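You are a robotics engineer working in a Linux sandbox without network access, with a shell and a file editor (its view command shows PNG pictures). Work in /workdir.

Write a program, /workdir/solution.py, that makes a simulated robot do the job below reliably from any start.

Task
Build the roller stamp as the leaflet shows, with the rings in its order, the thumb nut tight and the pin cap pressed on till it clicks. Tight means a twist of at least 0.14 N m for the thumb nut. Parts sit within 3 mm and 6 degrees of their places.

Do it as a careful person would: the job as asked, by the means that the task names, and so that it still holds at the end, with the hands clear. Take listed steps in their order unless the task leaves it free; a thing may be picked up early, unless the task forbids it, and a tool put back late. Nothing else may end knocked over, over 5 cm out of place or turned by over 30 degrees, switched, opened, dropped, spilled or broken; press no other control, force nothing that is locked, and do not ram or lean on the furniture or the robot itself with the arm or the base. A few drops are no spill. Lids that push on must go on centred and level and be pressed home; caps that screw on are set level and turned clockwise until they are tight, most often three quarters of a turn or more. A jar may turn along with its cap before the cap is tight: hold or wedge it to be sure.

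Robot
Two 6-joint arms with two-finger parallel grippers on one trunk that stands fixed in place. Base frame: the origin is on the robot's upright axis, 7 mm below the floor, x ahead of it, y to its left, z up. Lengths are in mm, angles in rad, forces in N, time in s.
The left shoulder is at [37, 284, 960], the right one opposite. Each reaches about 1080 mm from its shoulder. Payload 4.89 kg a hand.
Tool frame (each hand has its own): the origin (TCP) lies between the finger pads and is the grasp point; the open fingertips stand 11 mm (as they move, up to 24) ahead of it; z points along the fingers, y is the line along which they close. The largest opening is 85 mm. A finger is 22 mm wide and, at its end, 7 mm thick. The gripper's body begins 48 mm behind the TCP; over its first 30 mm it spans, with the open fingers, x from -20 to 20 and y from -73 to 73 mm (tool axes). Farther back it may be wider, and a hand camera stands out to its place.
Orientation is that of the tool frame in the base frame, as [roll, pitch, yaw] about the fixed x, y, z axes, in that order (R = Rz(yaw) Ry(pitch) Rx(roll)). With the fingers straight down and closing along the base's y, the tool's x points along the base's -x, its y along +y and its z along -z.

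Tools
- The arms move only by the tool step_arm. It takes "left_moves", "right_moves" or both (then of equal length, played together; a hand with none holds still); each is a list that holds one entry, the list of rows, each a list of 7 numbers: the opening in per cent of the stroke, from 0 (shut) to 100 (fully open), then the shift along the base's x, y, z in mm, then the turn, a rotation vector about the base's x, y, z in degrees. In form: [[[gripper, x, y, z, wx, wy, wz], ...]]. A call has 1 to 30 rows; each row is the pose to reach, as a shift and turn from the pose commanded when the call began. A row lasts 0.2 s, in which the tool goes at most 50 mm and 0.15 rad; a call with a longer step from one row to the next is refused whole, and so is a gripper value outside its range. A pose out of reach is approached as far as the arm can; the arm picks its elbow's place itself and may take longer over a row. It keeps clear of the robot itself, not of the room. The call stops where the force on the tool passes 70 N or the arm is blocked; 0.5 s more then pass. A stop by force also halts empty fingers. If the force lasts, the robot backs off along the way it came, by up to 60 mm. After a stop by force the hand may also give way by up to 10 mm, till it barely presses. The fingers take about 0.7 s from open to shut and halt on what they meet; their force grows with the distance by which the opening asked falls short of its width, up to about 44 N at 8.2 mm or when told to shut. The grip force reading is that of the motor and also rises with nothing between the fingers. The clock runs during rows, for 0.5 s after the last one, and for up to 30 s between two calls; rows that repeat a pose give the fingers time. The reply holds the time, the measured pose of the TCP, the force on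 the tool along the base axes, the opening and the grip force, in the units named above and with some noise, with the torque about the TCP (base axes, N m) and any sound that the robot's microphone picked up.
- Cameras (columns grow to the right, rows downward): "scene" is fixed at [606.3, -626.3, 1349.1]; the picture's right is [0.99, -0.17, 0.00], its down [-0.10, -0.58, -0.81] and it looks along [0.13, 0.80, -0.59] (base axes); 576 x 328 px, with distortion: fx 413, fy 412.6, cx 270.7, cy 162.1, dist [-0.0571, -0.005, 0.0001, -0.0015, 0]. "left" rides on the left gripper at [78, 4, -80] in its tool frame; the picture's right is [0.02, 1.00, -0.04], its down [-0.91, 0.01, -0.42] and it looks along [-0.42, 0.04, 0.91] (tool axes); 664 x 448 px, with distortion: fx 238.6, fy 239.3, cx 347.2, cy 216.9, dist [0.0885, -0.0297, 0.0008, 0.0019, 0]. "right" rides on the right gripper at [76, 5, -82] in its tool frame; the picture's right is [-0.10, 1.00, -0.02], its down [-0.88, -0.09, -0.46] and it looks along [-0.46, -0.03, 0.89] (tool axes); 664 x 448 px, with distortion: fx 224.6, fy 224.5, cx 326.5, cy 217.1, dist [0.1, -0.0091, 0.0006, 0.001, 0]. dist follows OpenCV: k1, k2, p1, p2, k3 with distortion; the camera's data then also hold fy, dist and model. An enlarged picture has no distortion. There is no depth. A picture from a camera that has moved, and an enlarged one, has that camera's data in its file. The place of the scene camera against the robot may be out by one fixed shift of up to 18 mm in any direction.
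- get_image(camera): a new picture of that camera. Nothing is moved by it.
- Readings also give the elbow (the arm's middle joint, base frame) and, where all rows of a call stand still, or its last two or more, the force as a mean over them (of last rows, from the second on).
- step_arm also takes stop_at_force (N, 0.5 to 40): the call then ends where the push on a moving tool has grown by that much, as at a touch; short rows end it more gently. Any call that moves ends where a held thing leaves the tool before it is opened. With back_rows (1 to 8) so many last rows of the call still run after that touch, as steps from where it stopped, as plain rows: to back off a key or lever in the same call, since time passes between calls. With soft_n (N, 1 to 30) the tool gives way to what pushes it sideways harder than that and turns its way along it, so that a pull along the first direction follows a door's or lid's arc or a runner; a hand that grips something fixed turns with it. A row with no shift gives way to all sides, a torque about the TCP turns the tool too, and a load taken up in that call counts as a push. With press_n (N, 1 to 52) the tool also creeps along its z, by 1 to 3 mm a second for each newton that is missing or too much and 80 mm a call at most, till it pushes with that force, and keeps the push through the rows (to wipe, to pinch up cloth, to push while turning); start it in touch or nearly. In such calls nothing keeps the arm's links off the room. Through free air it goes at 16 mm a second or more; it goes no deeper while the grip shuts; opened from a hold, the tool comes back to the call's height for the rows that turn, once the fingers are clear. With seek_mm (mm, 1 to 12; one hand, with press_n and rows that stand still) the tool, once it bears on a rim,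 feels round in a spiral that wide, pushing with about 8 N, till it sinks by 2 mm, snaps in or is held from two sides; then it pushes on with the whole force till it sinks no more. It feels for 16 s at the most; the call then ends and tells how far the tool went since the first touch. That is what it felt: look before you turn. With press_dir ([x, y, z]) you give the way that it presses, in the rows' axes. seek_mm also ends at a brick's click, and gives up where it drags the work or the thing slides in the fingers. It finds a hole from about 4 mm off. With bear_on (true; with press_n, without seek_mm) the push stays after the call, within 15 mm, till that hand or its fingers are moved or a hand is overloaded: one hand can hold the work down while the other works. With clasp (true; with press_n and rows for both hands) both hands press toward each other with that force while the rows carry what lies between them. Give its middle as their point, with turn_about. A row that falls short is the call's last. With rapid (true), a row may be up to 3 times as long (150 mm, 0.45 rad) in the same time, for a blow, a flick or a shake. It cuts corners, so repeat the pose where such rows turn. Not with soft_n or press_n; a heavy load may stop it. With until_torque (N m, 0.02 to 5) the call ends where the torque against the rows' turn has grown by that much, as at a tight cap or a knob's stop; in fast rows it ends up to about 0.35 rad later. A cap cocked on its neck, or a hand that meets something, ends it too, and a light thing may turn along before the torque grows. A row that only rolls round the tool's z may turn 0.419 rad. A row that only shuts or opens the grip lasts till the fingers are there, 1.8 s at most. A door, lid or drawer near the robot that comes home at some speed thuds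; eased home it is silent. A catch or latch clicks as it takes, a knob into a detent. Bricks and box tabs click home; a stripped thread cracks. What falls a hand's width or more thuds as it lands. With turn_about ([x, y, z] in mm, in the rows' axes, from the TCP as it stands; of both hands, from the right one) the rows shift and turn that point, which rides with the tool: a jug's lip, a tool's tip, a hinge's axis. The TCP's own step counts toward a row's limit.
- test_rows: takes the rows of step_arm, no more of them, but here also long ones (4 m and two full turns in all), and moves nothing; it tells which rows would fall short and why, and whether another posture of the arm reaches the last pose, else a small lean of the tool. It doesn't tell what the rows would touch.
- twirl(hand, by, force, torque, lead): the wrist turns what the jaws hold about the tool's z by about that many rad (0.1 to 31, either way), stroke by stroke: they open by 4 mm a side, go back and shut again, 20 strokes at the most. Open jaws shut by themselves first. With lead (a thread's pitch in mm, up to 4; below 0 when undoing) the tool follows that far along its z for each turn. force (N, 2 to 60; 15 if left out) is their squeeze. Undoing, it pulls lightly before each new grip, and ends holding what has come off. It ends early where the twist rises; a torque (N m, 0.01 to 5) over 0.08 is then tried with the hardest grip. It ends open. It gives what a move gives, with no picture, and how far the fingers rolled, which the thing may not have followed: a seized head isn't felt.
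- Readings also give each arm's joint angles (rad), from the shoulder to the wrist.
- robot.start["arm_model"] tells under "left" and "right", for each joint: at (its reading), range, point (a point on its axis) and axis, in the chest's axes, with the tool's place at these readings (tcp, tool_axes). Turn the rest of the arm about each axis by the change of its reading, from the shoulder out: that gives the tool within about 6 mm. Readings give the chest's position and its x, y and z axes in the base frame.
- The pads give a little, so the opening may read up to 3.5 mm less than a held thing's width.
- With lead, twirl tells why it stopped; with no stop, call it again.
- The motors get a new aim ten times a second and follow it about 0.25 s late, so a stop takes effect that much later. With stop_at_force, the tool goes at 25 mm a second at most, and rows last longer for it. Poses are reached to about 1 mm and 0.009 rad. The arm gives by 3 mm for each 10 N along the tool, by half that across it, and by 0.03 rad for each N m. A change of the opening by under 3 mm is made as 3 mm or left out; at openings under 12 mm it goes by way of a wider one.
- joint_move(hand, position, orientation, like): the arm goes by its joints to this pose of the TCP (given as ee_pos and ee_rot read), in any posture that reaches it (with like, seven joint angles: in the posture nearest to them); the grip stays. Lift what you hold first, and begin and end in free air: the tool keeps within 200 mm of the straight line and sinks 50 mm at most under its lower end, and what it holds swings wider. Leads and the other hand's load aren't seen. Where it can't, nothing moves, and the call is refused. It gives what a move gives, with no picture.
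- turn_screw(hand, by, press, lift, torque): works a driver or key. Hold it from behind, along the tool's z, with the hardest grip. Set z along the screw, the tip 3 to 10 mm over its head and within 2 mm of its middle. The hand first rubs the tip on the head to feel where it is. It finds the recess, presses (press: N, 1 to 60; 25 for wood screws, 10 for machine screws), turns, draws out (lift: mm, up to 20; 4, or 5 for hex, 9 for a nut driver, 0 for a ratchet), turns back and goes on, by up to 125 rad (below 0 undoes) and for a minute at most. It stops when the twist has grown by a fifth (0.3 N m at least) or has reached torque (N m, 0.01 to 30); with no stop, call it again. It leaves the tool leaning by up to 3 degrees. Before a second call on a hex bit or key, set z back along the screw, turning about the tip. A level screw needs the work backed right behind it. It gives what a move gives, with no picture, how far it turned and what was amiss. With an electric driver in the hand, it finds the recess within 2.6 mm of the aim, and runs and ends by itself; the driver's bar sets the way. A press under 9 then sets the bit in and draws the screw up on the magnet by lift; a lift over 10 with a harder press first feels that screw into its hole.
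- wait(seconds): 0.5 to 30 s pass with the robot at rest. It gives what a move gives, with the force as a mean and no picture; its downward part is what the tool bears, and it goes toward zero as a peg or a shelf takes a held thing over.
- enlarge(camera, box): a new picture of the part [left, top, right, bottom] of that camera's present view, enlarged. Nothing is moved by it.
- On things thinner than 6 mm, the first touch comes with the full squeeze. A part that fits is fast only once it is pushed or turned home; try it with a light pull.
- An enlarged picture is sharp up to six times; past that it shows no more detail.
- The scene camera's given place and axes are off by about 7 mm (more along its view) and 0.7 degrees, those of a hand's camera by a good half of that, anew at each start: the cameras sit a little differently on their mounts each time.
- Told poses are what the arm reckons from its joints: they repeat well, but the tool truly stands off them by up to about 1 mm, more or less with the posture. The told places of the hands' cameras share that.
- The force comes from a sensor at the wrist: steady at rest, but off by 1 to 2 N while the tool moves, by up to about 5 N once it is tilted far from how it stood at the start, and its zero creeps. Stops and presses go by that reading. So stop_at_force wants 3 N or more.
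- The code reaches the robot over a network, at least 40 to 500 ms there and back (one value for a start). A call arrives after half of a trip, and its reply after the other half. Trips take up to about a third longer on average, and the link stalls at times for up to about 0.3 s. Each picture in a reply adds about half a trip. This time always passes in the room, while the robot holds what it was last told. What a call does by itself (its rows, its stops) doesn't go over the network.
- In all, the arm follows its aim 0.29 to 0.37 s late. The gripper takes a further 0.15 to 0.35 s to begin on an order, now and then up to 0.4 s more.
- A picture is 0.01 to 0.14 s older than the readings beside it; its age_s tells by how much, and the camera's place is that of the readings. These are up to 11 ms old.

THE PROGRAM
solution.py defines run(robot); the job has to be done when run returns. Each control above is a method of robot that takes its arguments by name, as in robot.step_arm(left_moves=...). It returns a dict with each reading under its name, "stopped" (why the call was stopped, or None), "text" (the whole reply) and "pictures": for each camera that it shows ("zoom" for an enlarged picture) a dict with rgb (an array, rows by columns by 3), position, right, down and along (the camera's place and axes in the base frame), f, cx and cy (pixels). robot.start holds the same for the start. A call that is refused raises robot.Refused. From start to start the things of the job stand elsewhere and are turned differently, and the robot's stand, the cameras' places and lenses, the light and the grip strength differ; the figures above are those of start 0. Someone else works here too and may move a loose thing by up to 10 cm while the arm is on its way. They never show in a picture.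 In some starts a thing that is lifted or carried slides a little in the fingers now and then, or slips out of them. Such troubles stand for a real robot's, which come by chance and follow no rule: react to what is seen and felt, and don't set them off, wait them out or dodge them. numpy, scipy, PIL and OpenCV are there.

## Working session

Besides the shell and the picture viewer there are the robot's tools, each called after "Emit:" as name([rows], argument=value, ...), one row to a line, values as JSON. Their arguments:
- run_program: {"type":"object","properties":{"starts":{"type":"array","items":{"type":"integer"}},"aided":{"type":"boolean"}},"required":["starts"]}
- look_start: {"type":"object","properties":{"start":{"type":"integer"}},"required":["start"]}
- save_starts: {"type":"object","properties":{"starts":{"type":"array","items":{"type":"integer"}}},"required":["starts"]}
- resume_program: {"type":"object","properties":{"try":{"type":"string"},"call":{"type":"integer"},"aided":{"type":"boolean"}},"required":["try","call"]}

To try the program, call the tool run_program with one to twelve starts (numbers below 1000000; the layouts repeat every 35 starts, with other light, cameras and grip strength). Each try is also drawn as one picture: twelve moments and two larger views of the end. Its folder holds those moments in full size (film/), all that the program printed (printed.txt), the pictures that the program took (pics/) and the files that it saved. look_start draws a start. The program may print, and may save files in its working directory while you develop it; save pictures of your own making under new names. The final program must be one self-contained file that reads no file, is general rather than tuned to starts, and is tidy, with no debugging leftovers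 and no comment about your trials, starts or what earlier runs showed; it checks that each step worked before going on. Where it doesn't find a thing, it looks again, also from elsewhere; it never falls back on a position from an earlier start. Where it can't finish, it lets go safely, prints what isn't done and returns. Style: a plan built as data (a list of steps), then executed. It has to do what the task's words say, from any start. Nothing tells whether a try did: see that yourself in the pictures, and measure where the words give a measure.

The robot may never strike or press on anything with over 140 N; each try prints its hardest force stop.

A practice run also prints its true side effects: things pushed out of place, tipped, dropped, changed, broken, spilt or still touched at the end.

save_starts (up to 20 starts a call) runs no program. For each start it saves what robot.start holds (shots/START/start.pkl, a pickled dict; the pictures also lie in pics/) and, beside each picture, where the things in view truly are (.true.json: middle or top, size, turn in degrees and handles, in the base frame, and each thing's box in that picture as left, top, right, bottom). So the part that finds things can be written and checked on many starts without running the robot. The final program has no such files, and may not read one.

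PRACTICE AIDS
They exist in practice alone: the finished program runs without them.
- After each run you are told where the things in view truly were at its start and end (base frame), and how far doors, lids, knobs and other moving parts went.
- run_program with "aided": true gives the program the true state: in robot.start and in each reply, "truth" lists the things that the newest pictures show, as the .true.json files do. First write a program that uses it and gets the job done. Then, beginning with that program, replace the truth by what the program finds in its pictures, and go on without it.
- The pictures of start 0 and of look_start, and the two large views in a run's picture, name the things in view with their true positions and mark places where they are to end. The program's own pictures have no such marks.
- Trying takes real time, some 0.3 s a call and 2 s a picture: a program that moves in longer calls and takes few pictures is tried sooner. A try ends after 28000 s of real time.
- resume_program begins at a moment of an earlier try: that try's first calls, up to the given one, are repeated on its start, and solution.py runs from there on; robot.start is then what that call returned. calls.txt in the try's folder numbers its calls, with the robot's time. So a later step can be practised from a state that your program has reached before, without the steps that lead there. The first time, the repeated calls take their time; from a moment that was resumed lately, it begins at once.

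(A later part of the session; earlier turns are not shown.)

View /workdir/m2.png

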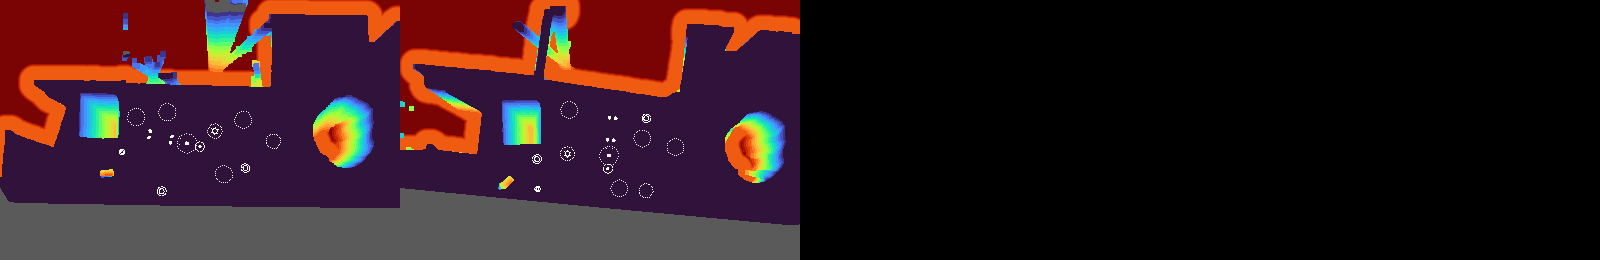

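```bash
cd /workdir && cat build.sh && wc -l src/*.py dev/*.py && cat src/10_geometry.py src/20_camera.py src/30_hand.py
```

```text
#!/bin/bash
cd /workdir; cat src/*.py "$@" > solution.py; python -c "import ast;ast.parse(open('solution.py').read())"; cat src/*.py > lib.py
   91 src/10_geometry.py
   86 src/20_camera.py
  108 src/30_hand.py
  154 src/40_shapes.py
   80 src/45_parts.py
  151 src/50_fit.py
  146 src/60_survey.py
   43 dev/collect.py
   19 dev/collect2.py
   48 dev/old_parts.py
   25 dev/pads.py
   24 dev/rec.py
   34 dev/show.py
 1009 total
"""Builds the roller stamp that the leaflet shows.

The hand cameras find the parts and read the order of the rings.  The job is then laid out as a
list of steps, and each step is carried out and checked before the next one begins.
Lengths are in mm, angles in degrees unless a name says otherwise, poses are 4 x 4 matrices.
"""
import functools
import itertools
from dataclasses import dataclass, field, replace

import cv2
import numpy as np
from scipy import ndimage
from scipy.optimize import least_squares
from scipy.spatial import ConvexHull
from scipy.spatial.transform import Rotation

UP = np.array([0.0, 0.0, 1.0])
FINGERS_DOWN = np.diag([-1.0, 1.0, -1.0])


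class Setback(Exception):
    """A step did not work this time; it may be tried again."""


# ---------------------------------------------------------------------------------- geometry


def pose_of(position=(0, 0, 0), axes=None):
    pose = np.eye(4)
    pose[:3, 3] = position
    if axes is not None:
        pose[:3, :3] = axes
    return pose


def turn(vector):
    """The rotation matrix of a rotation vector."""
    return cv2.Rodrigues(np.radians(np.asarray(vector, float)))[0]


def turn_vector(axes):
    return Rotation.from_matrix(axes).as_rotvec(degrees=True)


def spin(angle):
    return turn([0, 0, angle])


def apply(pose, points):
    return np.asarray(points, float) @ pose[:3, :3].T + pose[:3, 3]


def inverse(pose):
    return pose_of(-pose[:3, 3] @ pose[:3, :3], pose[:3, :3].T)


def shifted(pose, shift):
    return pose_of(pose[:3, 3] + shift, pose[:3, :3])


def at_height(pose, z):
    return shifted(pose, UP * (z - pose[2, 3]))


def nudged(pose, change):
    """The pose after a shift and a turn about its own origin, both given in the outer axes."""
    return pose_of(pose[:3, 3] + change[:3], turn(change[3:6]) @ pose[:3, :3])


def unit(vectors):
    return vectors / np.maximum(np.linalg.norm(vectors, axis=-1, keepdims=True), 1e-9)


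def wrap(angle, period=360.0):
    return (angle + period / 2) % period - period / 2


def heading(vector):
    return np.degrees(np.arctan2(vector[1], vector[0]))


def swing(start, end):
    """The shortest rotation vector that takes one direction to another."""
    normal = np.cross(start, end)
    return unit(normal) * np.degrees(np.arctan2(np.linalg.norm(normal), np.dot(start, end)))


def tool_axes(yaw=0.0, tilt=0.0):
    """Fingers down and turned by yaw; a tilt above zero swings them away from the camera's side."""
    return spin(yaw) @ turn([0, -tilt, 0]) @ FINGERS_DOWN


# ----------------------------------------------------------------------------------- cameras


def camera_pose(picture):
    axes = np.column_stack([picture["right"], picture["down"], picture["along"]])
    return pose_of(picture["position"], Rotation.from_matrix(axes).as_matrix())


class Lens:
    """Maps points in a camera's frame to its pixels."""

    def __init__(self, picture):
        self.focal = np.array([picture["f"], picture.get("fy", picture["f"])], float)
        self.centre = np.array([picture["cx"], picture["cy"]], float)
        self.dist = np.array(picture.get("dist", np.zeros(5)), float)
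        self.size = np.array(picture["rgb"].shape[1::-1])

    def project(self, points):
        depth = np.maximum(points[..., 2], 0.1 * np.hypot(points[..., 0], points[..., 1]) + 1e-6)
        x, y = points[..., 0] / depth, points[..., 1] / depth
        if self.dist.any():
            k1, k2, p1, p2, k3 = self.dist
            r2 = np.minimum(x * x + y * y, 2.6)
            gain = 1 + r2 * (k1 + r2 * (k2 + r2 * k3))
            x, y = x * gain + 2 * p1 * x * y + p2 * (r2 + 2 * x * x), y * gain + 2 * p2 * x * y + p1 * (r2 + 2 * y * y)
        return np.stack([x, y], -1) * self.focal + self.centre

    def rays(self, pixels):
        flat = (np.asarray(pixels, float).reshape(-1, 1, 2) - self.centre) / self.focal
        flat = cv2.undistortPoints(flat, np.eye(3), self.dist)[:, 0]
        return unit(np.column_stack([flat, np.ones(len(flat))]))

    def covers(self, pixels, margin=0.0):
        return np.all((pixels >= margin) & (pixels <= self.size - 1 - margin), axis=-1)


class View:
    """A picture of a hand camera, with the state of that hand when it was taken."""

    def __init__(self, picture, hand):
        self.hand = hand
        self.lens = Lens(picture)
        self.told = camera_pose(picture)
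        self.tool = self.told @ inverse(hand.mount)
        self.gripper = Thing(gripper_shape(round(hand.opening)), self.tool)
        self.rgb = cv2.GaussianBlur(np.asarray(picture["rgb"], np.float32), (0, 0), 0.8)
        self.colours = None

    @property
    def pose(self):
        return self.told @ self.hand.correction

    @property
    def eye(self):
        return self.pose[:3, 3]

    def project(self, points):
        return self.lens.project(apply(inverse(self.pose), points))

    def rays(self, pixels):
        return self.lens.rays(pixels) @ self.pose[:3, :3].T

    def on_level(self, pixels, z):
        rays = self.rays(pixels)
        return self.eye + rays * ((z - self.eye[2]) / np.minimum(rays[:, 2:], -1e-3))

    def pixels_per_mm(self, point):
        return self.lens.focal[0] / max(apply(inverse(self.pose), point)[2], 1.0)

    def silhouette(self, things, grow=0):
        """The pixels that the things cover, grown by so many pixels."""
        mask = np.zeros(self.lens.size[::-1], np.uint8)
        for thing in things:
            for solid in thing.shape.solids:
                points = apply(inverse(self.pose), thing.world(solid))
                if points[:, 2].min() > 1:
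                    hull = cv2.convexHull(np.round(8 * self.lens.project(points)).astype(np.int32))
                    cv2.fillConvexPoly(mask, hull, 1, shift=3)
        return cv2.dilate(mask, np.ones((2 * grow + 1,) * 2, np.uint8)) > 0


def sample(image, pixels):
    """The image's values at a two-dimensional array of pixel positions."""
    return cv2.remap(image, pixels.astype(np.float32), None, cv2.INTER_LINEAR, borderMode=cv2.BORDER_REPLICATE)


# ------------------------------------------------------------------------------------- hands

STROKE = 85.0
UPPER_ARM, FOREARM, WRIST_OFFSET, WRIST_LINK, TOOL_LENGTH = 425.0, 392.0, 134.0, 100.0, 242.0
LONGEST_STRETCH = UPPER_ARM + FOREARM - 25.0
WIDEST_ROLL = 165.0


def fingertip(opening):
    """How far the fingertips stand ahead of the TCP: they swing on links as the jaws close."""
    return np.sqrt(57.1 ** 2 - (opening / 2 - 5.7) ** 2) - 32.7


class Hand:
    """One arm with its gripper and its camera."""

    def __init__(self, robot, side):
        self.robot, self.side = robot, side
        self.sign = 1.0 if side == "left" else -1.0
        self.read(robot.start)
        self.grip = min(self.opening, STROKE)
        self.shoulder = np.add(robot.start["chest position"], robot.start["arm_model"][side]["point"][0])
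        picture = robot.start["pictures"][side]
        self.lens = Lens(picture)
        self.mount = inverse(self.pose) @ camera_pose(picture)
        self.correction = np.eye(4)

    def read(self, reply):
        axes = Rotation.from_euler("xyz", reply[self.side + "_ee_rot"]).as_matrix()
        self.pose = pose_of(reply[self.side + "_ee_pos"], axes)
        self.force = np.array(reply[self.side + "_contact_force"], float)
        self.torque = np.array(reply[self.side + "_wrist_torque"], float)
        self.opening = float(reply[self.side + "_gripper_width"])
        return reply

    # what the arm can reach

    def bearing(self, pose):
        """The heading of the arm's plane when the tool is at this pose."""
        wrist = pose[:3, 3] - TOOL_LENGTH * pose[:3, 2] - self.shoulder
        return heading(wrist) + self.sign * np.degrees(np.arcsin(WRIST_OFFSET / np.hypot(*wrist[:2])))

    def posture(self, pose):
        """How far the arm is stretched at this pose, and how far its last joint is rolled."""
        across = spin(self.bearing(pose))[:, 1]
        link = unit(np.cross(pose[:3, 2], across))
        arm = pose[:3, 3] - TOOL_LENGTH * pose[:3, 2] - WRIST_LINK * link - self.shoulder
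        roll = np.degrees(np.arctan2(-link @ pose[:3, 1], -link @ pose[:3, 0]))
        return np.linalg.norm(arm - (arm @ across) * across), roll

    def reaches(self, *poses):
        return all(stretch < LONGEST_STRETCH and abs(roll) < WIDEST_ROLL for stretch, roll in map(self.posture, poses))

    # moving

    def play(self, rows, **options):
        """Plays rows of shifts and turns with the present grip."""
        rows = [[100.0 * self.grip / STROKE, *map(float, row)] for row in rows]
        return self.read(self.robot.step_arm(**{self.side + "_moves": [rows]}, **options))

    def lean_and_yaw(self, pose):
        """The tool's lean from upright and its yaw, counted so that the wrist can turn through it."""
        lean = swing(-UP, pose[:3, 2])
        bearing = self.bearing(pose)
        return np.append(lean, bearing + wrap(heading(turn(-lean) @ -pose[:3, 0]) - bearing))

    def move(self, goal, stride=40.0):
        """Goes straight to a pose, by at most `stride` a row."""
        for _ in range(4):
            shift = goal[:3, 3] - self.pose[:3, 3]
            first, last = self.lean_and_yaw(self.pose), self.lean_and_yaw(goal)
            angle = np.linalg.norm((last - first)[:3]) + abs((last - first)[3])
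            count = int(max(np.linalg.norm(shift) / stride, angle / 7.5)) + 1
            rows = []
            for part in np.arange(1, count + 1)[:30] / count:
                between = first + part * (last - first)
                axes = turn(between[:3]) @ tool_axes(between[3])
                rows.append([*(shift * part), *turn_vector(axes @ self.pose[:3, :3].T)])
                if angle * part > 160:
                    break
            reply = self.play(rows)
            if reply["stopped"] or len(rows) == count:
                break
        if reply["stopped"] or np.linalg.norm(goal[:3, 3] - self.pose[:3, 3]) > 5:
            raise Setback(f"the {self.side} hand did not arrive: {reply['stopped']}")

        self.grip = float(np.clip(opening, 0, STROKE))
        return self.play([np.zeros(6)] * 3)

    def rest(self, seconds=0.5):
        return self.read(self.robot.wait(seconds=seconds))

    # looking

    def look(self):
        return View(self.robot.get_image(camera=self.side)["pictures"][self.side], self)

    def look_at(self, points):
        """An enlarged picture that takes in these points."""
        pixels = self.lens.project(apply(inverse(self.pose @ self.mount @ self.correction), points))
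        low, high = np.clip([pixels.min(0), pixels.max(0)], 0, self.lens.size)
        half = self.lens.size / 2 * max(*((high - low) / self.lens.size), 1 / 6)
        middle = np.clip((low + high) / 2, half, self.lens.size - half)
        box = [int(round(value)) for value in (*(middle - half), *(middle + half))]
        return View(self.robot.enlarge(camera=self.side, box=box)["pictures"]["zoom"], self)
```

```bash
cd /workdir && cat src/40_shapes.py src/45_parts.py
```

```text
# ------------------------------------------------------------------------------------ shapes


def ring_of(radius, z, x=0.0, count=24):
    angles = np.arange(count) * 2 * np.pi / count
    return np.column_stack([x + radius * np.cos(angles), radius * np.sin(angles), np.full(count, z)])


def hexagon(flats, z):
    return ring_of(flats / np.sqrt(3), z, count=6)


def box(xs, ys, zs):
    return np.array(list(itertools.product(xs, ys, zs)), float)


class Shape:
    """A part at its nominal size: convex solids that take up room, and the edges that a camera sees."""

    def __init__(self):
        self.solids, self.planes, self.rods = [], [], []
        self.points, self.tangents = np.zeros((0, 3)), np.zeros((0, 3))

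    @property
    def corners(self):
        return np.vstack(self.solids)

    def solid(self, *corners):
        self.solids.append(np.vstack(corners))
        self.planes.append(np.unique(ConvexHull(self.solids[-1]).equations.round(5), axis=0))
        return self

    def edge(self, points, tangents):
        self.points = np.vstack([self.points, points])
        self.tangents = np.vstack([self.tangents, unit(np.broadcast_to(tangents, points.shape))])
        return self

    def line(self, start, end):
        start, end = np.array(start, float), np.array(end, float)
        parts = np.linspace(0.12, 0.88, 6 + int(np.linalg.norm(end - start) / 3))[:, None]
        return self.edge(start + parts * (end - start), end - start)

    def outline(self, corners):
        for start, end in zip(corners, np.roll(corners, 1, axis=0)):
            self.line(start, end)
        return self

    def circle(self, radius, z, x=0.0, arc=(0, 180)):
        points = ring_of(radius, 0, count=24 + int(2 * radius))
        angles = np.abs(heading(points.T))
        points = points[(angles >= arc[0]) & (angles <= arc[1])]
        return self.edge(points + [x, 0, z], np.cross(UP, points))

    def rod(self, radius, start, end):
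        self.rods.append((radius, np.array(start, float), np.array(end, float)))
        return self

    def cylinder(self, radius, bottom, top, x=0.0):
        return self.rod(radius, (x, 0, bottom), (x, 0, top)).solid(ring_of(radius, bottom, x), ring_of(radius, top, x))

    def drum(self, radius, bottom, top):
        return self.cylinder(radius, bottom, top).circle(radius, bottom).circle(radius, top)

    def edges(self, eye):
        """Points and tangents of all edges, with the outlines of the round walls as seen from `eye`."""
        points, tangents = [self.points], [self.tangents]
        for radius, start, end in self.rods:
            length, axis = np.linalg.norm(end - start), unit(end - start)
            away = eye - start - axis * ((eye - start) @ axis)
            near = radius / np.linalg.norm(away)
            middles = start + np.outer(np.linspace(1, length - 1, 2 + int(length / 2)), axis)
            for side in (1, -1) if near < 0.6 else ():
                points.append(middles + near * (near * away + side * np.sqrt(1 - near ** 2) * np.cross(axis, away)))
                tangents.append(np.tile(axis, (len(middles), 1)))
        return np.vstack(points), np.vstack(tangents)

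    def hides(self, points, eye, margin):
        """Which of the points lie behind this shape, grown by the margin."""
        hidden = np.zeros(len(points), bool)
        for planes in self.planes:
            outside = points @ planes[:, :3].T + planes[:, 3] - margin
            rate = (eye - points) @ planes[:, :3].T
            rate[np.abs(rate) < 1e-9] = 1e-9
            enter = np.where(rate < 0, -outside / rate, 0).max(1)
            leave = np.where(rate > 0, -outside / rate, 1).min(1)
            hidden |= enter < leave
        return hidden


@dataclass
class Thing:
    """A shape of some size at some pose."""
    shape: Shape
    pose: np.ndarray
    scale: float = 1.0

    @property
    def position(self):
        return self.pose[:3, 3]

    @property
    def corners(self):
        return self.world(self.shape.corners)

    @property
    def middle(self):
        return self.world((self.shape.corners.min(0) + self.shape.corners.max(0)) / 2)

    @property
    def tilt(self):
        return np.degrees(np.arccos(np.clip(self.pose[2, 2], -1, 1)))

    def at(self, pose):
        return replace(self, pose=pose)

    def world(self, points):
        return apply(self.pose, np.asarray(points, float) * self.scale)

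    def local(self, points):
        return apply(inverse(self.pose), points) / self.scale

    def hides(self, points, eye, margin):
        return self.shape.hides(self.local(points), self.local(eye), margin)


@functools.cache
def gripper_shape(opening):
    """Fingers, links and palm, in the tool frame."""
    shape, tip, gap = Shape(), fingertip(opening), opening / 2
    for side in np.array([[1, 1, 1], [1, -1, 1]]):
        shape.solid(side * box((-11, 11), (gap, gap + 7), (tip - 38, tip - 8)), side * box((-9, 9), (gap, gap + 7), (tip,)))
        shape.solid(side * box((-7, 7), (gap + 3, gap + 14), (tip - 45, tip - 6)))
        shape.solid(side * box((-19.5, 19.5), (gap + 1, gap + 14), (tip - 50, tip - 37)),
                    side * box((-19.5, 19.5), (6, 19), (-83, -70)))
        shape.solid(side * box((-13.5, 13.5), (gap + 8, gap + 32), (tip - 57, tip - 43)),
                    side * box((-13.5, 13.5), (30, 60 + opening / 9), (-88, -62 - opening / 5)))
    shape.solid(box((-15, 15), (-20, 20), (-48,)), box((-15, 15), (-42, 42), (-66, -95)))
    shape.solid(ring_of(43, -90), ring_of(43, -200))
    return shape.solid(box((-54, -30), (-20, 20), (-117, -78)))


def pads_shape(opening):
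    """The sharp edges of the two finger pads that the hand's own camera sees."""
    shape, tip, gap = Shape(), fingertip(opening), opening / 2 + 0.22
    rubber, back, heel, taper = gap + 1.56, gap + 6.64, tip - 37.55, tip - 8
    lines = [((11, rubber, heel), (11, rubber, taper)), ((11, back, heel), (11, back, taper)),
             ((11, rubber, heel), (11, back, heel)), ((8.55, gap, tip), (8.55, back, tip)),
             ((-11, gap, heel), (-11, gap, taper)), ((-8.55, gap, tip), (8.55, gap, tip)),
             ((-11, gap, heel), (-11, rubber, heel)), ((-11, gap, heel), (11, gap, heel))]
    for side, (start, end) in itertools.product(np.array([[1, 1, 1], [1, -1, 1]]), lines):
        shape.line(side * start, side * end)
    return shape


# --------------------------------------------------------------------------- the kit's parts

AXLE, PIN = 0.0, 37.6  # where the two posts stand along the handle
POST_TOP = {AXLE: 75.0, PIN: 64.5}
PLATE_TOP, FLANGE_TOP, RING_HEIGHT = 7.0, 3.5, 11.0


def handle_shape():
    """The origin lies under the axle; x points from the grip to the pin."""
    shape = Shape().solid(*(ring_of(radius, z, x) for radius, x in ((27, AXLE), (13, PIN)) for z in (0, PLATE_TOP)))
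    shape.circle(27, PLATE_TOP, arc=(68, 158)).circle(13, PLATE_TOP, PIN, arc=(0, 68))
    for side in (1, -1):
        outward = spin(side * 68.1)[:, 0]
        shape.line(27 * outward + (AXLE, 0, PLATE_TOP), 13 * outward + (PIN, 0, PLATE_TOP))
        shape.line((-41, 9 * side, PLATE_TOP), (-26, 9 * side, PLATE_TOP))
        shape.rod(4, (-107, 9 * side, 12), (-46, 9 * side, 12))
    for x, radius, bottom, top in ((AXLE, 4, PLATE_TOP, 63.5), (AXLE, 3, 65, 74), (PIN, 3, PLATE_TOP, 63.5)):
        shape.cylinder(radius, bottom, top, x).circle(radius, top, x)
    for x, top in POST_TOP.items():
        shape.solid(ring_of(3, top - 1, x), ring_of(2, top, x)).circle(2, top, x)
    rounding = 4 * unit(box((-1, 0, 1), (-1, 0, 1), (-1, 0, 1)))
    shape.solid(*(corner + rounding for corner in box((-108, -45), (-9, 9), (4, 12))))
    return shape.rod(4, (-108, -8, 12), (-108, 8, 12)).solid(box((-42, -20), (-9, 9), (0, PLATE_TOP)))


def hub_shape():
    shape = Shape().drum(20, 0.2, FLANGE_TOP - 0.2).solid(hexagon(18, FLANGE_TOP), hexagon(18, 46), ring_of(7, 48))
    for foot, head in zip(hexagon(18, FLANGE_TOP), hexagon(18, 46)):
        shape.line(foot, head - 10 * UP).line(head - 10 * UP, head)
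    return shape.outline(hexagon(18, 46)).circle(4.3, 48)


def ring_shape():
    return Shape().drum(24, 0, RING_HEIGHT).outline(hexagon(18.6, RING_HEIGHT)).outline(hexagon(18.6, 0))


def disc_shape():
    return Shape().drum(20, 0.3, 7.7)


def nut_shape():
    return Shape().drum(12.8, 4.1, 13.7).circle(3.35, 14).drum(7, 0, 4.1).circle(3.35, 0)


def roller_shape():
    return Shape().drum(12, 3.2, 46.9).drum(7, 46.9, 49.8).drum(7, 0.2, 3.2)


def cap_shape():
    return Shape().drum(7.5, 0, 11.7).solid(ring_of(7.5, 11.7), ring_of(4, 13.5)).circle(4, 0)


@dataclass(frozen=True)
class Kind:
    """What has to be known of a part to find and to hold it."""
    shape: Shape
    colour: str
    width: float  # between the pads
    height: float
    tips: float  # height of the fingertips over its foot
    along: float = 0.0  # where along its x it is held
    facets: tuple = tuple(range(0, 360, 15))  # directions in which the pads may close on it
    period: float = 0.0  # the turn after which it looks the same, 0 for a round part
    reversible: bool = False
    tilts: tuple = (0, 90)  # of its axis, in the ways in which it can rest on the table


RING_COLOURS = ("red", "blue", "yellow", "green")
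KINDS = {
    "handle": Kind(handle_shape(), "dark", 26, 75, 2.5, along=-62, facets=(90, 270), period=360, tilts=(0,)),
    **{colour + " ring": Kind(ring_shape(), colour, 48.8, RING_HEIGHT, 1.8, facets=tuple(range(10, 360, 20)),
                              period=60, reversible=True) for colour in RING_COLOURS},
    "hub": Kind(hub_shape(), "white", 18, 48, 26, facets=tuple(range(30, 360, 60)), period=60, tilts=(0, 104, 180)),
    "side disc": Kind(disc_shape(), "white", 40, 8, 1.5, reversible=True),
    "ink roller": Kind(roller_shape(), "dark", 24, 50, 27, reversible=True),
    "thumb nut": Kind(nut_shape(), "yellow", 25.6, 14, 3.5, tilts=(0, 35, 90, 180)),
    "pin cap": Kind(cap_shape(), "dark", 15, 14, 2.0, tilts=(0, 90, 180)),
}
```

```bash
cd /workdir && cat src/50_fit.py src/60_survey.py
```

```text
# ------------------------------------------------------------------ fitting shapes to pictures

CLEAR_EDGE = 4.0  # grey levels a pixel


@dataclass
class Edges:
    """Points on a thing's visible edges (in its own frame), their pixels in a view and the normals there."""
    view: View
    points: np.ndarray
    pixels: np.ndarray
    normals: np.ndarray
    weights: np.ndarray = None

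    def misfit(self, thing):
        return np.sum((self.view.project(thing.world(self.points)) - self.pixels) * self.normals, axis=1)


def expected_edges(view, thing, others=()):
    points, tangents = thing.shape.edges(thing.local(view.eye))
    world = thing.world(points)
    pixels = view.project(world)
    along = unit(view.project(thing.world(points + 0.1 * tangents)) - pixels)
    seen = view.lens.covers(pixels, 4) & ~thing.hides(world, view.eye, -0.15)
    for other in (*others, view.gripper) if thing.shape.solids else ():
        seen &= ~other.hides(world, view.eye, 0.8)
    return Edges(view, points[seen], pixels[seen], along[seen][:, ::-1] * [1, -1])


def edge_strength(edges, reach):
    """For each point, how sharply the colour changes along its normal, out to `reach` pixels either way."""
    offsets = np.arange(-reach - 1, reach + 1.25, 0.5)
    across = edges.pixels[:, None] + offsets[:, None] * edges.normals[:, None]
    along = (edges.normals[:, ::-1] * [1, -1])[:, None]
    profile = np.mean([sample(edges.view.rgb, across + step * along) for step in (-1.5, 0, 1.5)], axis=0)
    return offsets[2:-2], np.linalg.norm(profile[:, 4:] - profile[:, :-4], axis=2) / 2


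def found_edges(view, thing, reach, others=()):
    """Moves each expected edge point to the picture's nearest strong edge within `reach` pixels."""
    edges = expected_edges(view, thing, others)
    if not len(edges.points):
        return replace(edges, weights=np.zeros(0))
    offsets, strength = edge_strength(edges, np.ceil(reach))
    before, here, after = strength[:, :-2], strength[:, 1:-1], strength[:, 2:]
    appeal = np.sqrt(here) * ((here >= before) & (here > after)) * np.exp(-(offsets[1:-1] / reach) ** 2)
    best = np.arange(len(here)), appeal.argmax(1)
    bend = np.maximum(2 * here[best] - before[best] - after[best], 1e-6)
    offset = offsets[1:-1][best[1]] + np.clip(0.25 * (after[best] - before[best]) / bend, -0.5, 0.5)
    weights = np.clip((here[best] - 1.0) / CLEAR_EDGE, 0, 1) * (appeal[best] > 0)
    return replace(edges, pixels=edges.pixels + offset[:, None] * edges.normals, weights=weights)


def softened(misfit, width):
    """Residuals whose squares grow only slowly beyond the width, so that stray edges count little."""
    return np.sign(misfit) * width * np.sqrt(np.log1p((misfit / width) ** 2))


def refine(views, thing, slack, others=(), reach=2.0):
    """Fits a thing's pose to the views; `slack` says how far its place, turn and size (per cent) may be out."""
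    slack = np.asarray(slack, float)
    free = np.flatnonzero(slack)

    def changed(values):
        change = np.zeros(7)
        change[free] = values
        return Thing(thing.shape, nudged(thing.pose, change), thing.scale * (1 + change[6] / 100))

    def residuals(values, matches, width):
        moved = changed(values)
        misfits = [softened(edges.misfit(moved), width) * edges.weights / 2 for edges in matches]
        return np.concatenate([*misfits, values / slack[free]])

    values = np.zeros(len(free))
    for stage in reach * np.array([1, 0.6, 0.35, 0.2, 0.1]):
        reaches = [max(stage * view.pixels_per_mm(thing.position), 2.5) for view in views]
        matches = [found_edges(view, changed(values), pixels, others) for view, pixels in zip(views, reaches)]
        values = least_squares(residuals, values, args=(matches, np.mean(reaches) / 4), max_nfev=12).x
    return changed(values)


def support(views, thing, others=()):
    """The share of the thing's expected edges that the views do show."""
    matches = [found_edges(view, thing, 4.0, others) for view in views]
    hits = [edges.weights * (np.abs(edges.misfit(thing)) < 1.0 + 0.15 * edges.view.pixels_per_mm(thing.position))
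            for edges in matches]
    return np.concatenate(hits).sum() / max(sum(map(len, hits)), 30)


class EdgeDirections:
    """A view's edges, shrunk and softened, for trying a shape in many places at once."""

    def __init__(self, view, shrink=1.0):
        self.shrink = min(shrink, 1.0)
        small = cv2.resize(view.rgb, None, fx=self.shrink, fy=self.shrink, interpolation=cv2.INTER_AREA)
        small = cv2.GaussianBlur(small, (0, 0), 0.8)
        dx, dy = (cv2.Sobel(small, cv2.CV_32F, *order, scale=1 / 8) for order in ((1, 0), (0, 1)))
        power = (dx * dx + dy * dy).sum(2) + CLEAR_EDGE ** 2
        self.doubled = np.pad(((dx + 1j * dy) ** 2).sum(2) / power, 1)

    def agreement(self, pixels, normals):
        """Near 1 where the view has an edge with that normal, 0 where it has none, -1 where it has one across."""
        cells = np.clip((pixels + 0.5) * self.shrink + 1, 0, np.array(self.doubled.shape[::-1]) - 1).astype(int)
        return (self.doubled[cells[..., 1], cells[..., 0]] * (normals[..., 0] - 1j * normals[..., 1]) ** 2).real


def search(view, thing, radius, yaws=(0,), others=()):
    """The level shift (within the radius) and the turn that best lay the thing's edges on the view's."""
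    density = view.pixels_per_mm(thing.position)
    directions = EdgeDirections(view, min(2.0, 40 / radius) / density)
    steps = np.arange(-radius * density, radius * density, 1 / directions.shrink)
    shifts = np.stack(np.meshgrid(steps, steps), -1).reshape(-1, 2)
    best_score, best = -np.inf, thing
    for yaw in yaws:
        turned = thing.at(thing.pose @ pose_of(axes=spin(yaw)))
        edges = expected_edges(view, turned, others)
        if len(edges.points) < 10:
            continue
        score = directions.agreement(edges.pixels + shifts[:, None], edges.normals).mean(1)
        if score.max() > best_score:
            middle = turned.world(edges.points.mean(0))
            found = view.on_level(view.project(middle) + shifts[score.argmax()], middle[2])[0]
            best_score, best = score.max(), turned.at(shifted(turned.pose, found - middle))
    return best


def calibrate(hand):
    """Finds how the camera truly sits on the hand, from where it sees the open finger pads."""
    hand.correction = np.eye(4)
    shape = pads_shape(hand.opening)
    margins = box((-9, 9), (-9, 9), (0,))
    views = [hand.look_at(apply(hand.pose, (half[:, None] + margins).reshape(-1, 3))) for half in np.split(shape.points, 2)]
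    for view in views:
        view.rgb = 255 * (view.rgb / 255) ** 0.6
        view.told, view.tool = views[0].told, views[0].tool
    told = Thing(shape, views[0].tool)
    shifts = box(*[np.arange(-14, 14.1, 0.7)] * 3)
    shifts = shifts[np.linalg.norm(shifts, axis=1) < 16]
    score = 0
    for view in views:
        edges, directions = expected_edges(view, told), EdgeDirections(view, 2.0 / view.pixels_per_mm(told.position))
        for point, normal in zip(told.world(edges.points), edges.normals):
            score = score + directions.agreement(view.project(point + shifts), normal)
    fits = [refine(views, told.at(shifted(told.pose, shift)), (8, 8, 8, 1, 1, 1), reach=0.8)
            for shift in shifts[np.argsort(-score)[:5]]]
    seen = max(fits, key=lambda fit: support(views, fit))
    quality = support(views, seen)
    hand.correction = inverse(views[0].told) @ told.pose @ inverse(seen.pose) @ views[0].told
    return quality


# ------------------------------------------------------------------------- surveying the table

CELL = 3.0
GRID_X, GRID_Y = np.arange(420, 1200, CELL), np.arange(-600, 600, CELL)
GRID = np.stack(np.meshgrid(GRID_X, GRID_Y, [0.0], indexing="ij"), -1)[:, :, 0]
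LEVELS = np.arange(0.0, 260.0, 6.0)


def cells_of(points):
    """Grid indices of points; those beyond the grid get its nearest cell."""
    cells = np.round((points[..., :2] - GRID[0, 0, :2]) / CELL).astype(int)
    return np.clip(cells[..., 0], 0, len(GRID_X) - 1), np.clip(cells[..., 1], 0, len(GRID_Y) - 1)


def tints(rgb):
    """Lightness, redness and blueness, as logarithms: shade and colour cast only add to them."""
    logs = np.log(rgb + 6)
    return np.stack([logs.mean(-1), logs[..., 0] - logs[..., 1], logs[..., 2] - logs[..., 1]], -1)


def sort_colours(view):
    """Sorts a view's pixels by colour, measured against the table top: the commonest green in it."""
    shades = tints(view.rgb)
    fingers = view.silhouette([view.gripper], 4)
    pool = shades[::3, ::3][~fingers[::3, ::3]]
    pool = pool[pool[:, 1] < np.percentile(pool[:, 1], 12) + 0.06]
    light, red, blue = np.moveaxis(shades - np.median(pool, axis=0), -1, 0)
    grey = (red > 0.05) & (red < 0.38) & (blue > -0.04) & (blue < 0.4) & (2 * red + blue > 0.22)
    view.colours = {
        "open": ~fingers,
        "table": (np.abs(red) < 0.1) & (np.abs(blue) < 0.14) & (np.abs(2 * red + blue) < 0.17) & (light > -1),
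        "red": (red > 0.62) & (blue > 0.1 - red),
        "blue": (blue > 0.3) & (blue - red > 0.42),
        "yellow": (blue < -0.33) & (red > 0.05) & (red < 0.3 - blue / 2),
        "green": (red < -0.09) & (red + blue < -0.22),
        "white": grey & (light > -0.15),
        "dark": grey & (light < 0.1),
    }
    view.colours = {name: mask & ~fingers for name, mask in view.colours.items()}
    return view


def marked(view, mask, points):
    """Which of the points the view shows on a marked pixel."""
    pixels = view.project(points)
    column, row = np.moveaxis(np.clip(np.round(pixels), 0, view.lens.size - 1).astype(int), -1, 0)
    return mask[row, column] & view.lens.covers(pixels)


def colour_slice(views, colour, z):
    """For each cell, the share of the views that show this colour at that height."""
    votes = sum(marked(view, view.colours[colour], GRID + z * UP) * 1.0 for view in views)
    voters = sum(marked(view, view.colours["open"], GRID + z * UP) * 1.0 for view in views)
    return votes / np.maximum(voters, 2)


def rough_table_height(views):
    """The height at which the views best agree on where the bare top is."""
    heights = min(view.eye[2] for view in views) - np.arange(200, 550, 3.0)

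    def agreement(z):
        points = GRID[::2, ::2] + z * UP
        shared = np.all([marked(view, view.colours["open"], points) for view in views], axis=0)
        maps = [marked(view, view.colours["table"], points).astype(np.float32) for view in views]
        details = [bare - cv2.GaussianBlur(bare, (0, 0), 2) for bare in maps]
        return sum((one * other)[ndimage.binary_erosion(shared, iterations=3)].sum()
                   for one, other in itertools.combinations(details, 2))

    return max(heights, key=agreement) - RING_HEIGHT / 2


def likeness(views, thing, colour, others=()):
    """How well the thing's silhouette covers the pixels of its colour around it, and no others."""
    shares = []
    for view in views:
        if not view.lens.covers(view.project(thing.middle), 5):
            continue
        inside = view.silhouette([thing])
        around = view.silhouette([thing], 2 + int(6 * view.pixels_per_mm(thing.position)))
        around &= view.colours["open"] & ~view.silhouette(others, 1)
        if (inside & around).sum() > 0.6 * inside.sum():
            coloured, inside = view.colours[colour][around], inside[around]
            shares.append((coloured & inside).sum() / (coloured | inside).sum())
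    return np.median(shares) if shares else 0.0


def resting_poses(kind, scale, spot, tilts):
    """The part in each way in which it may rest with its middle over the spot."""
    for tilt in tilts:
        period = kind.period if tilt in (0, 180) else 360
        for yaw in np.arange(0, max(period, 1), 15):
            thing = Thing(kind.shape, pose_of(axes=spin(yaw) @ turn([tilt, 0, 0])), scale)
            yield thing.at(shifted(thing.pose, spot - [*thing.middle[:2], thing.corners[:, 2].min()]))


def blobs_of(views, kind, table, scale):
    """The middles of those patches just over the table that have the part's colour and about its size."""
    labels, count = ndimage.label(colour_slice(views, kind.colour, table + 6) > 0.6)
    footprint = ConvexHull(kind.shape.corners[:, :2] * scale).volume / CELL ** 2
    for label in range(1, count + 1):
        cells = GRID[labels == label]
        if 0.15 * footprint < len(cells) < 5 * footprint:
            yield (cells.min(0) + cells.max(0)) / 2 + table * UP


def neighbours(things, spot, radius=200.0):
    return [thing for thing in things if np.linalg.norm(thing.position - spot) < radius]


def spot_part(views, kind, table, scale, others, tilts=(0,), slack=(5, 5, 1, 0, 0, 10)):
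    """The best match for a part in the survey's views, and its score."""
    best_score, best = 0.0, None
    for spot in blobs_of(views, kind, table, scale):
        near = neighbours(others, spot, 140)
        ranked = [(likeness(views, thing, kind.colour, near), thing) for thing in resting_poses(kind, scale, spot, tilts)]
        for first_score, thing in sorted(ranked, key=lambda entry: -entry[0])[:3]:
            if first_score > 0.25:
                thing = refine(views, thing, slack, near, reach=7.0)
                score = likeness(views, thing, kind.colour, near) * support(views, thing, near)
                if score > best_score:
                    best_score, best = score, thing
    return best, best_score


def clutter_heights(views, table, things):
    """How high everything but these things may rise in each cell, and which cells lie on the table.

    A point is empty if some view shows the bare top behind it.
    """
    bare = [ndimage.binary_opening(view.colours["table"]) | (view.silhouette(things, 3) & view.colours["open"])
            for view in views]
    heights = np.full(GRID.shape[:2], LEVELS[-1])
    for level in LEVELS[:24]:
        open_cells = heights > level
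        points = GRID[open_cells] + (table + level) * UP
        empty = np.any([marked(view, mask, points) for view, mask in zip(views, bare)], axis=0)
        heights[open_cells] = np.where(empty, level, LEVELS[-1])
    heights = ndimage.grey_opening(ndimage.grey_closing(heights, size=5), size=2)
    labels, _ = ndimage.label(heights == 0)
    top = labels == 1 + np.bincount(labels.ravel(), minlength=2)[1:].argmax()
    hull = cv2.fillConvexPoly(np.zeros(top.shape, np.uint8), cv2.convexHull(np.argwhere(top)[:, ::-1]), 1) > 0
    heights = np.minimum(heights, np.maximum(102, 2.5 * CELL * ndimage.distance_transform_edt(~top)))
    heights[np.cumsum(ndimage.binary_erosion(hull, iterations=2, border_value=1), axis=0) == 0] = 0
    return heights, hull
```

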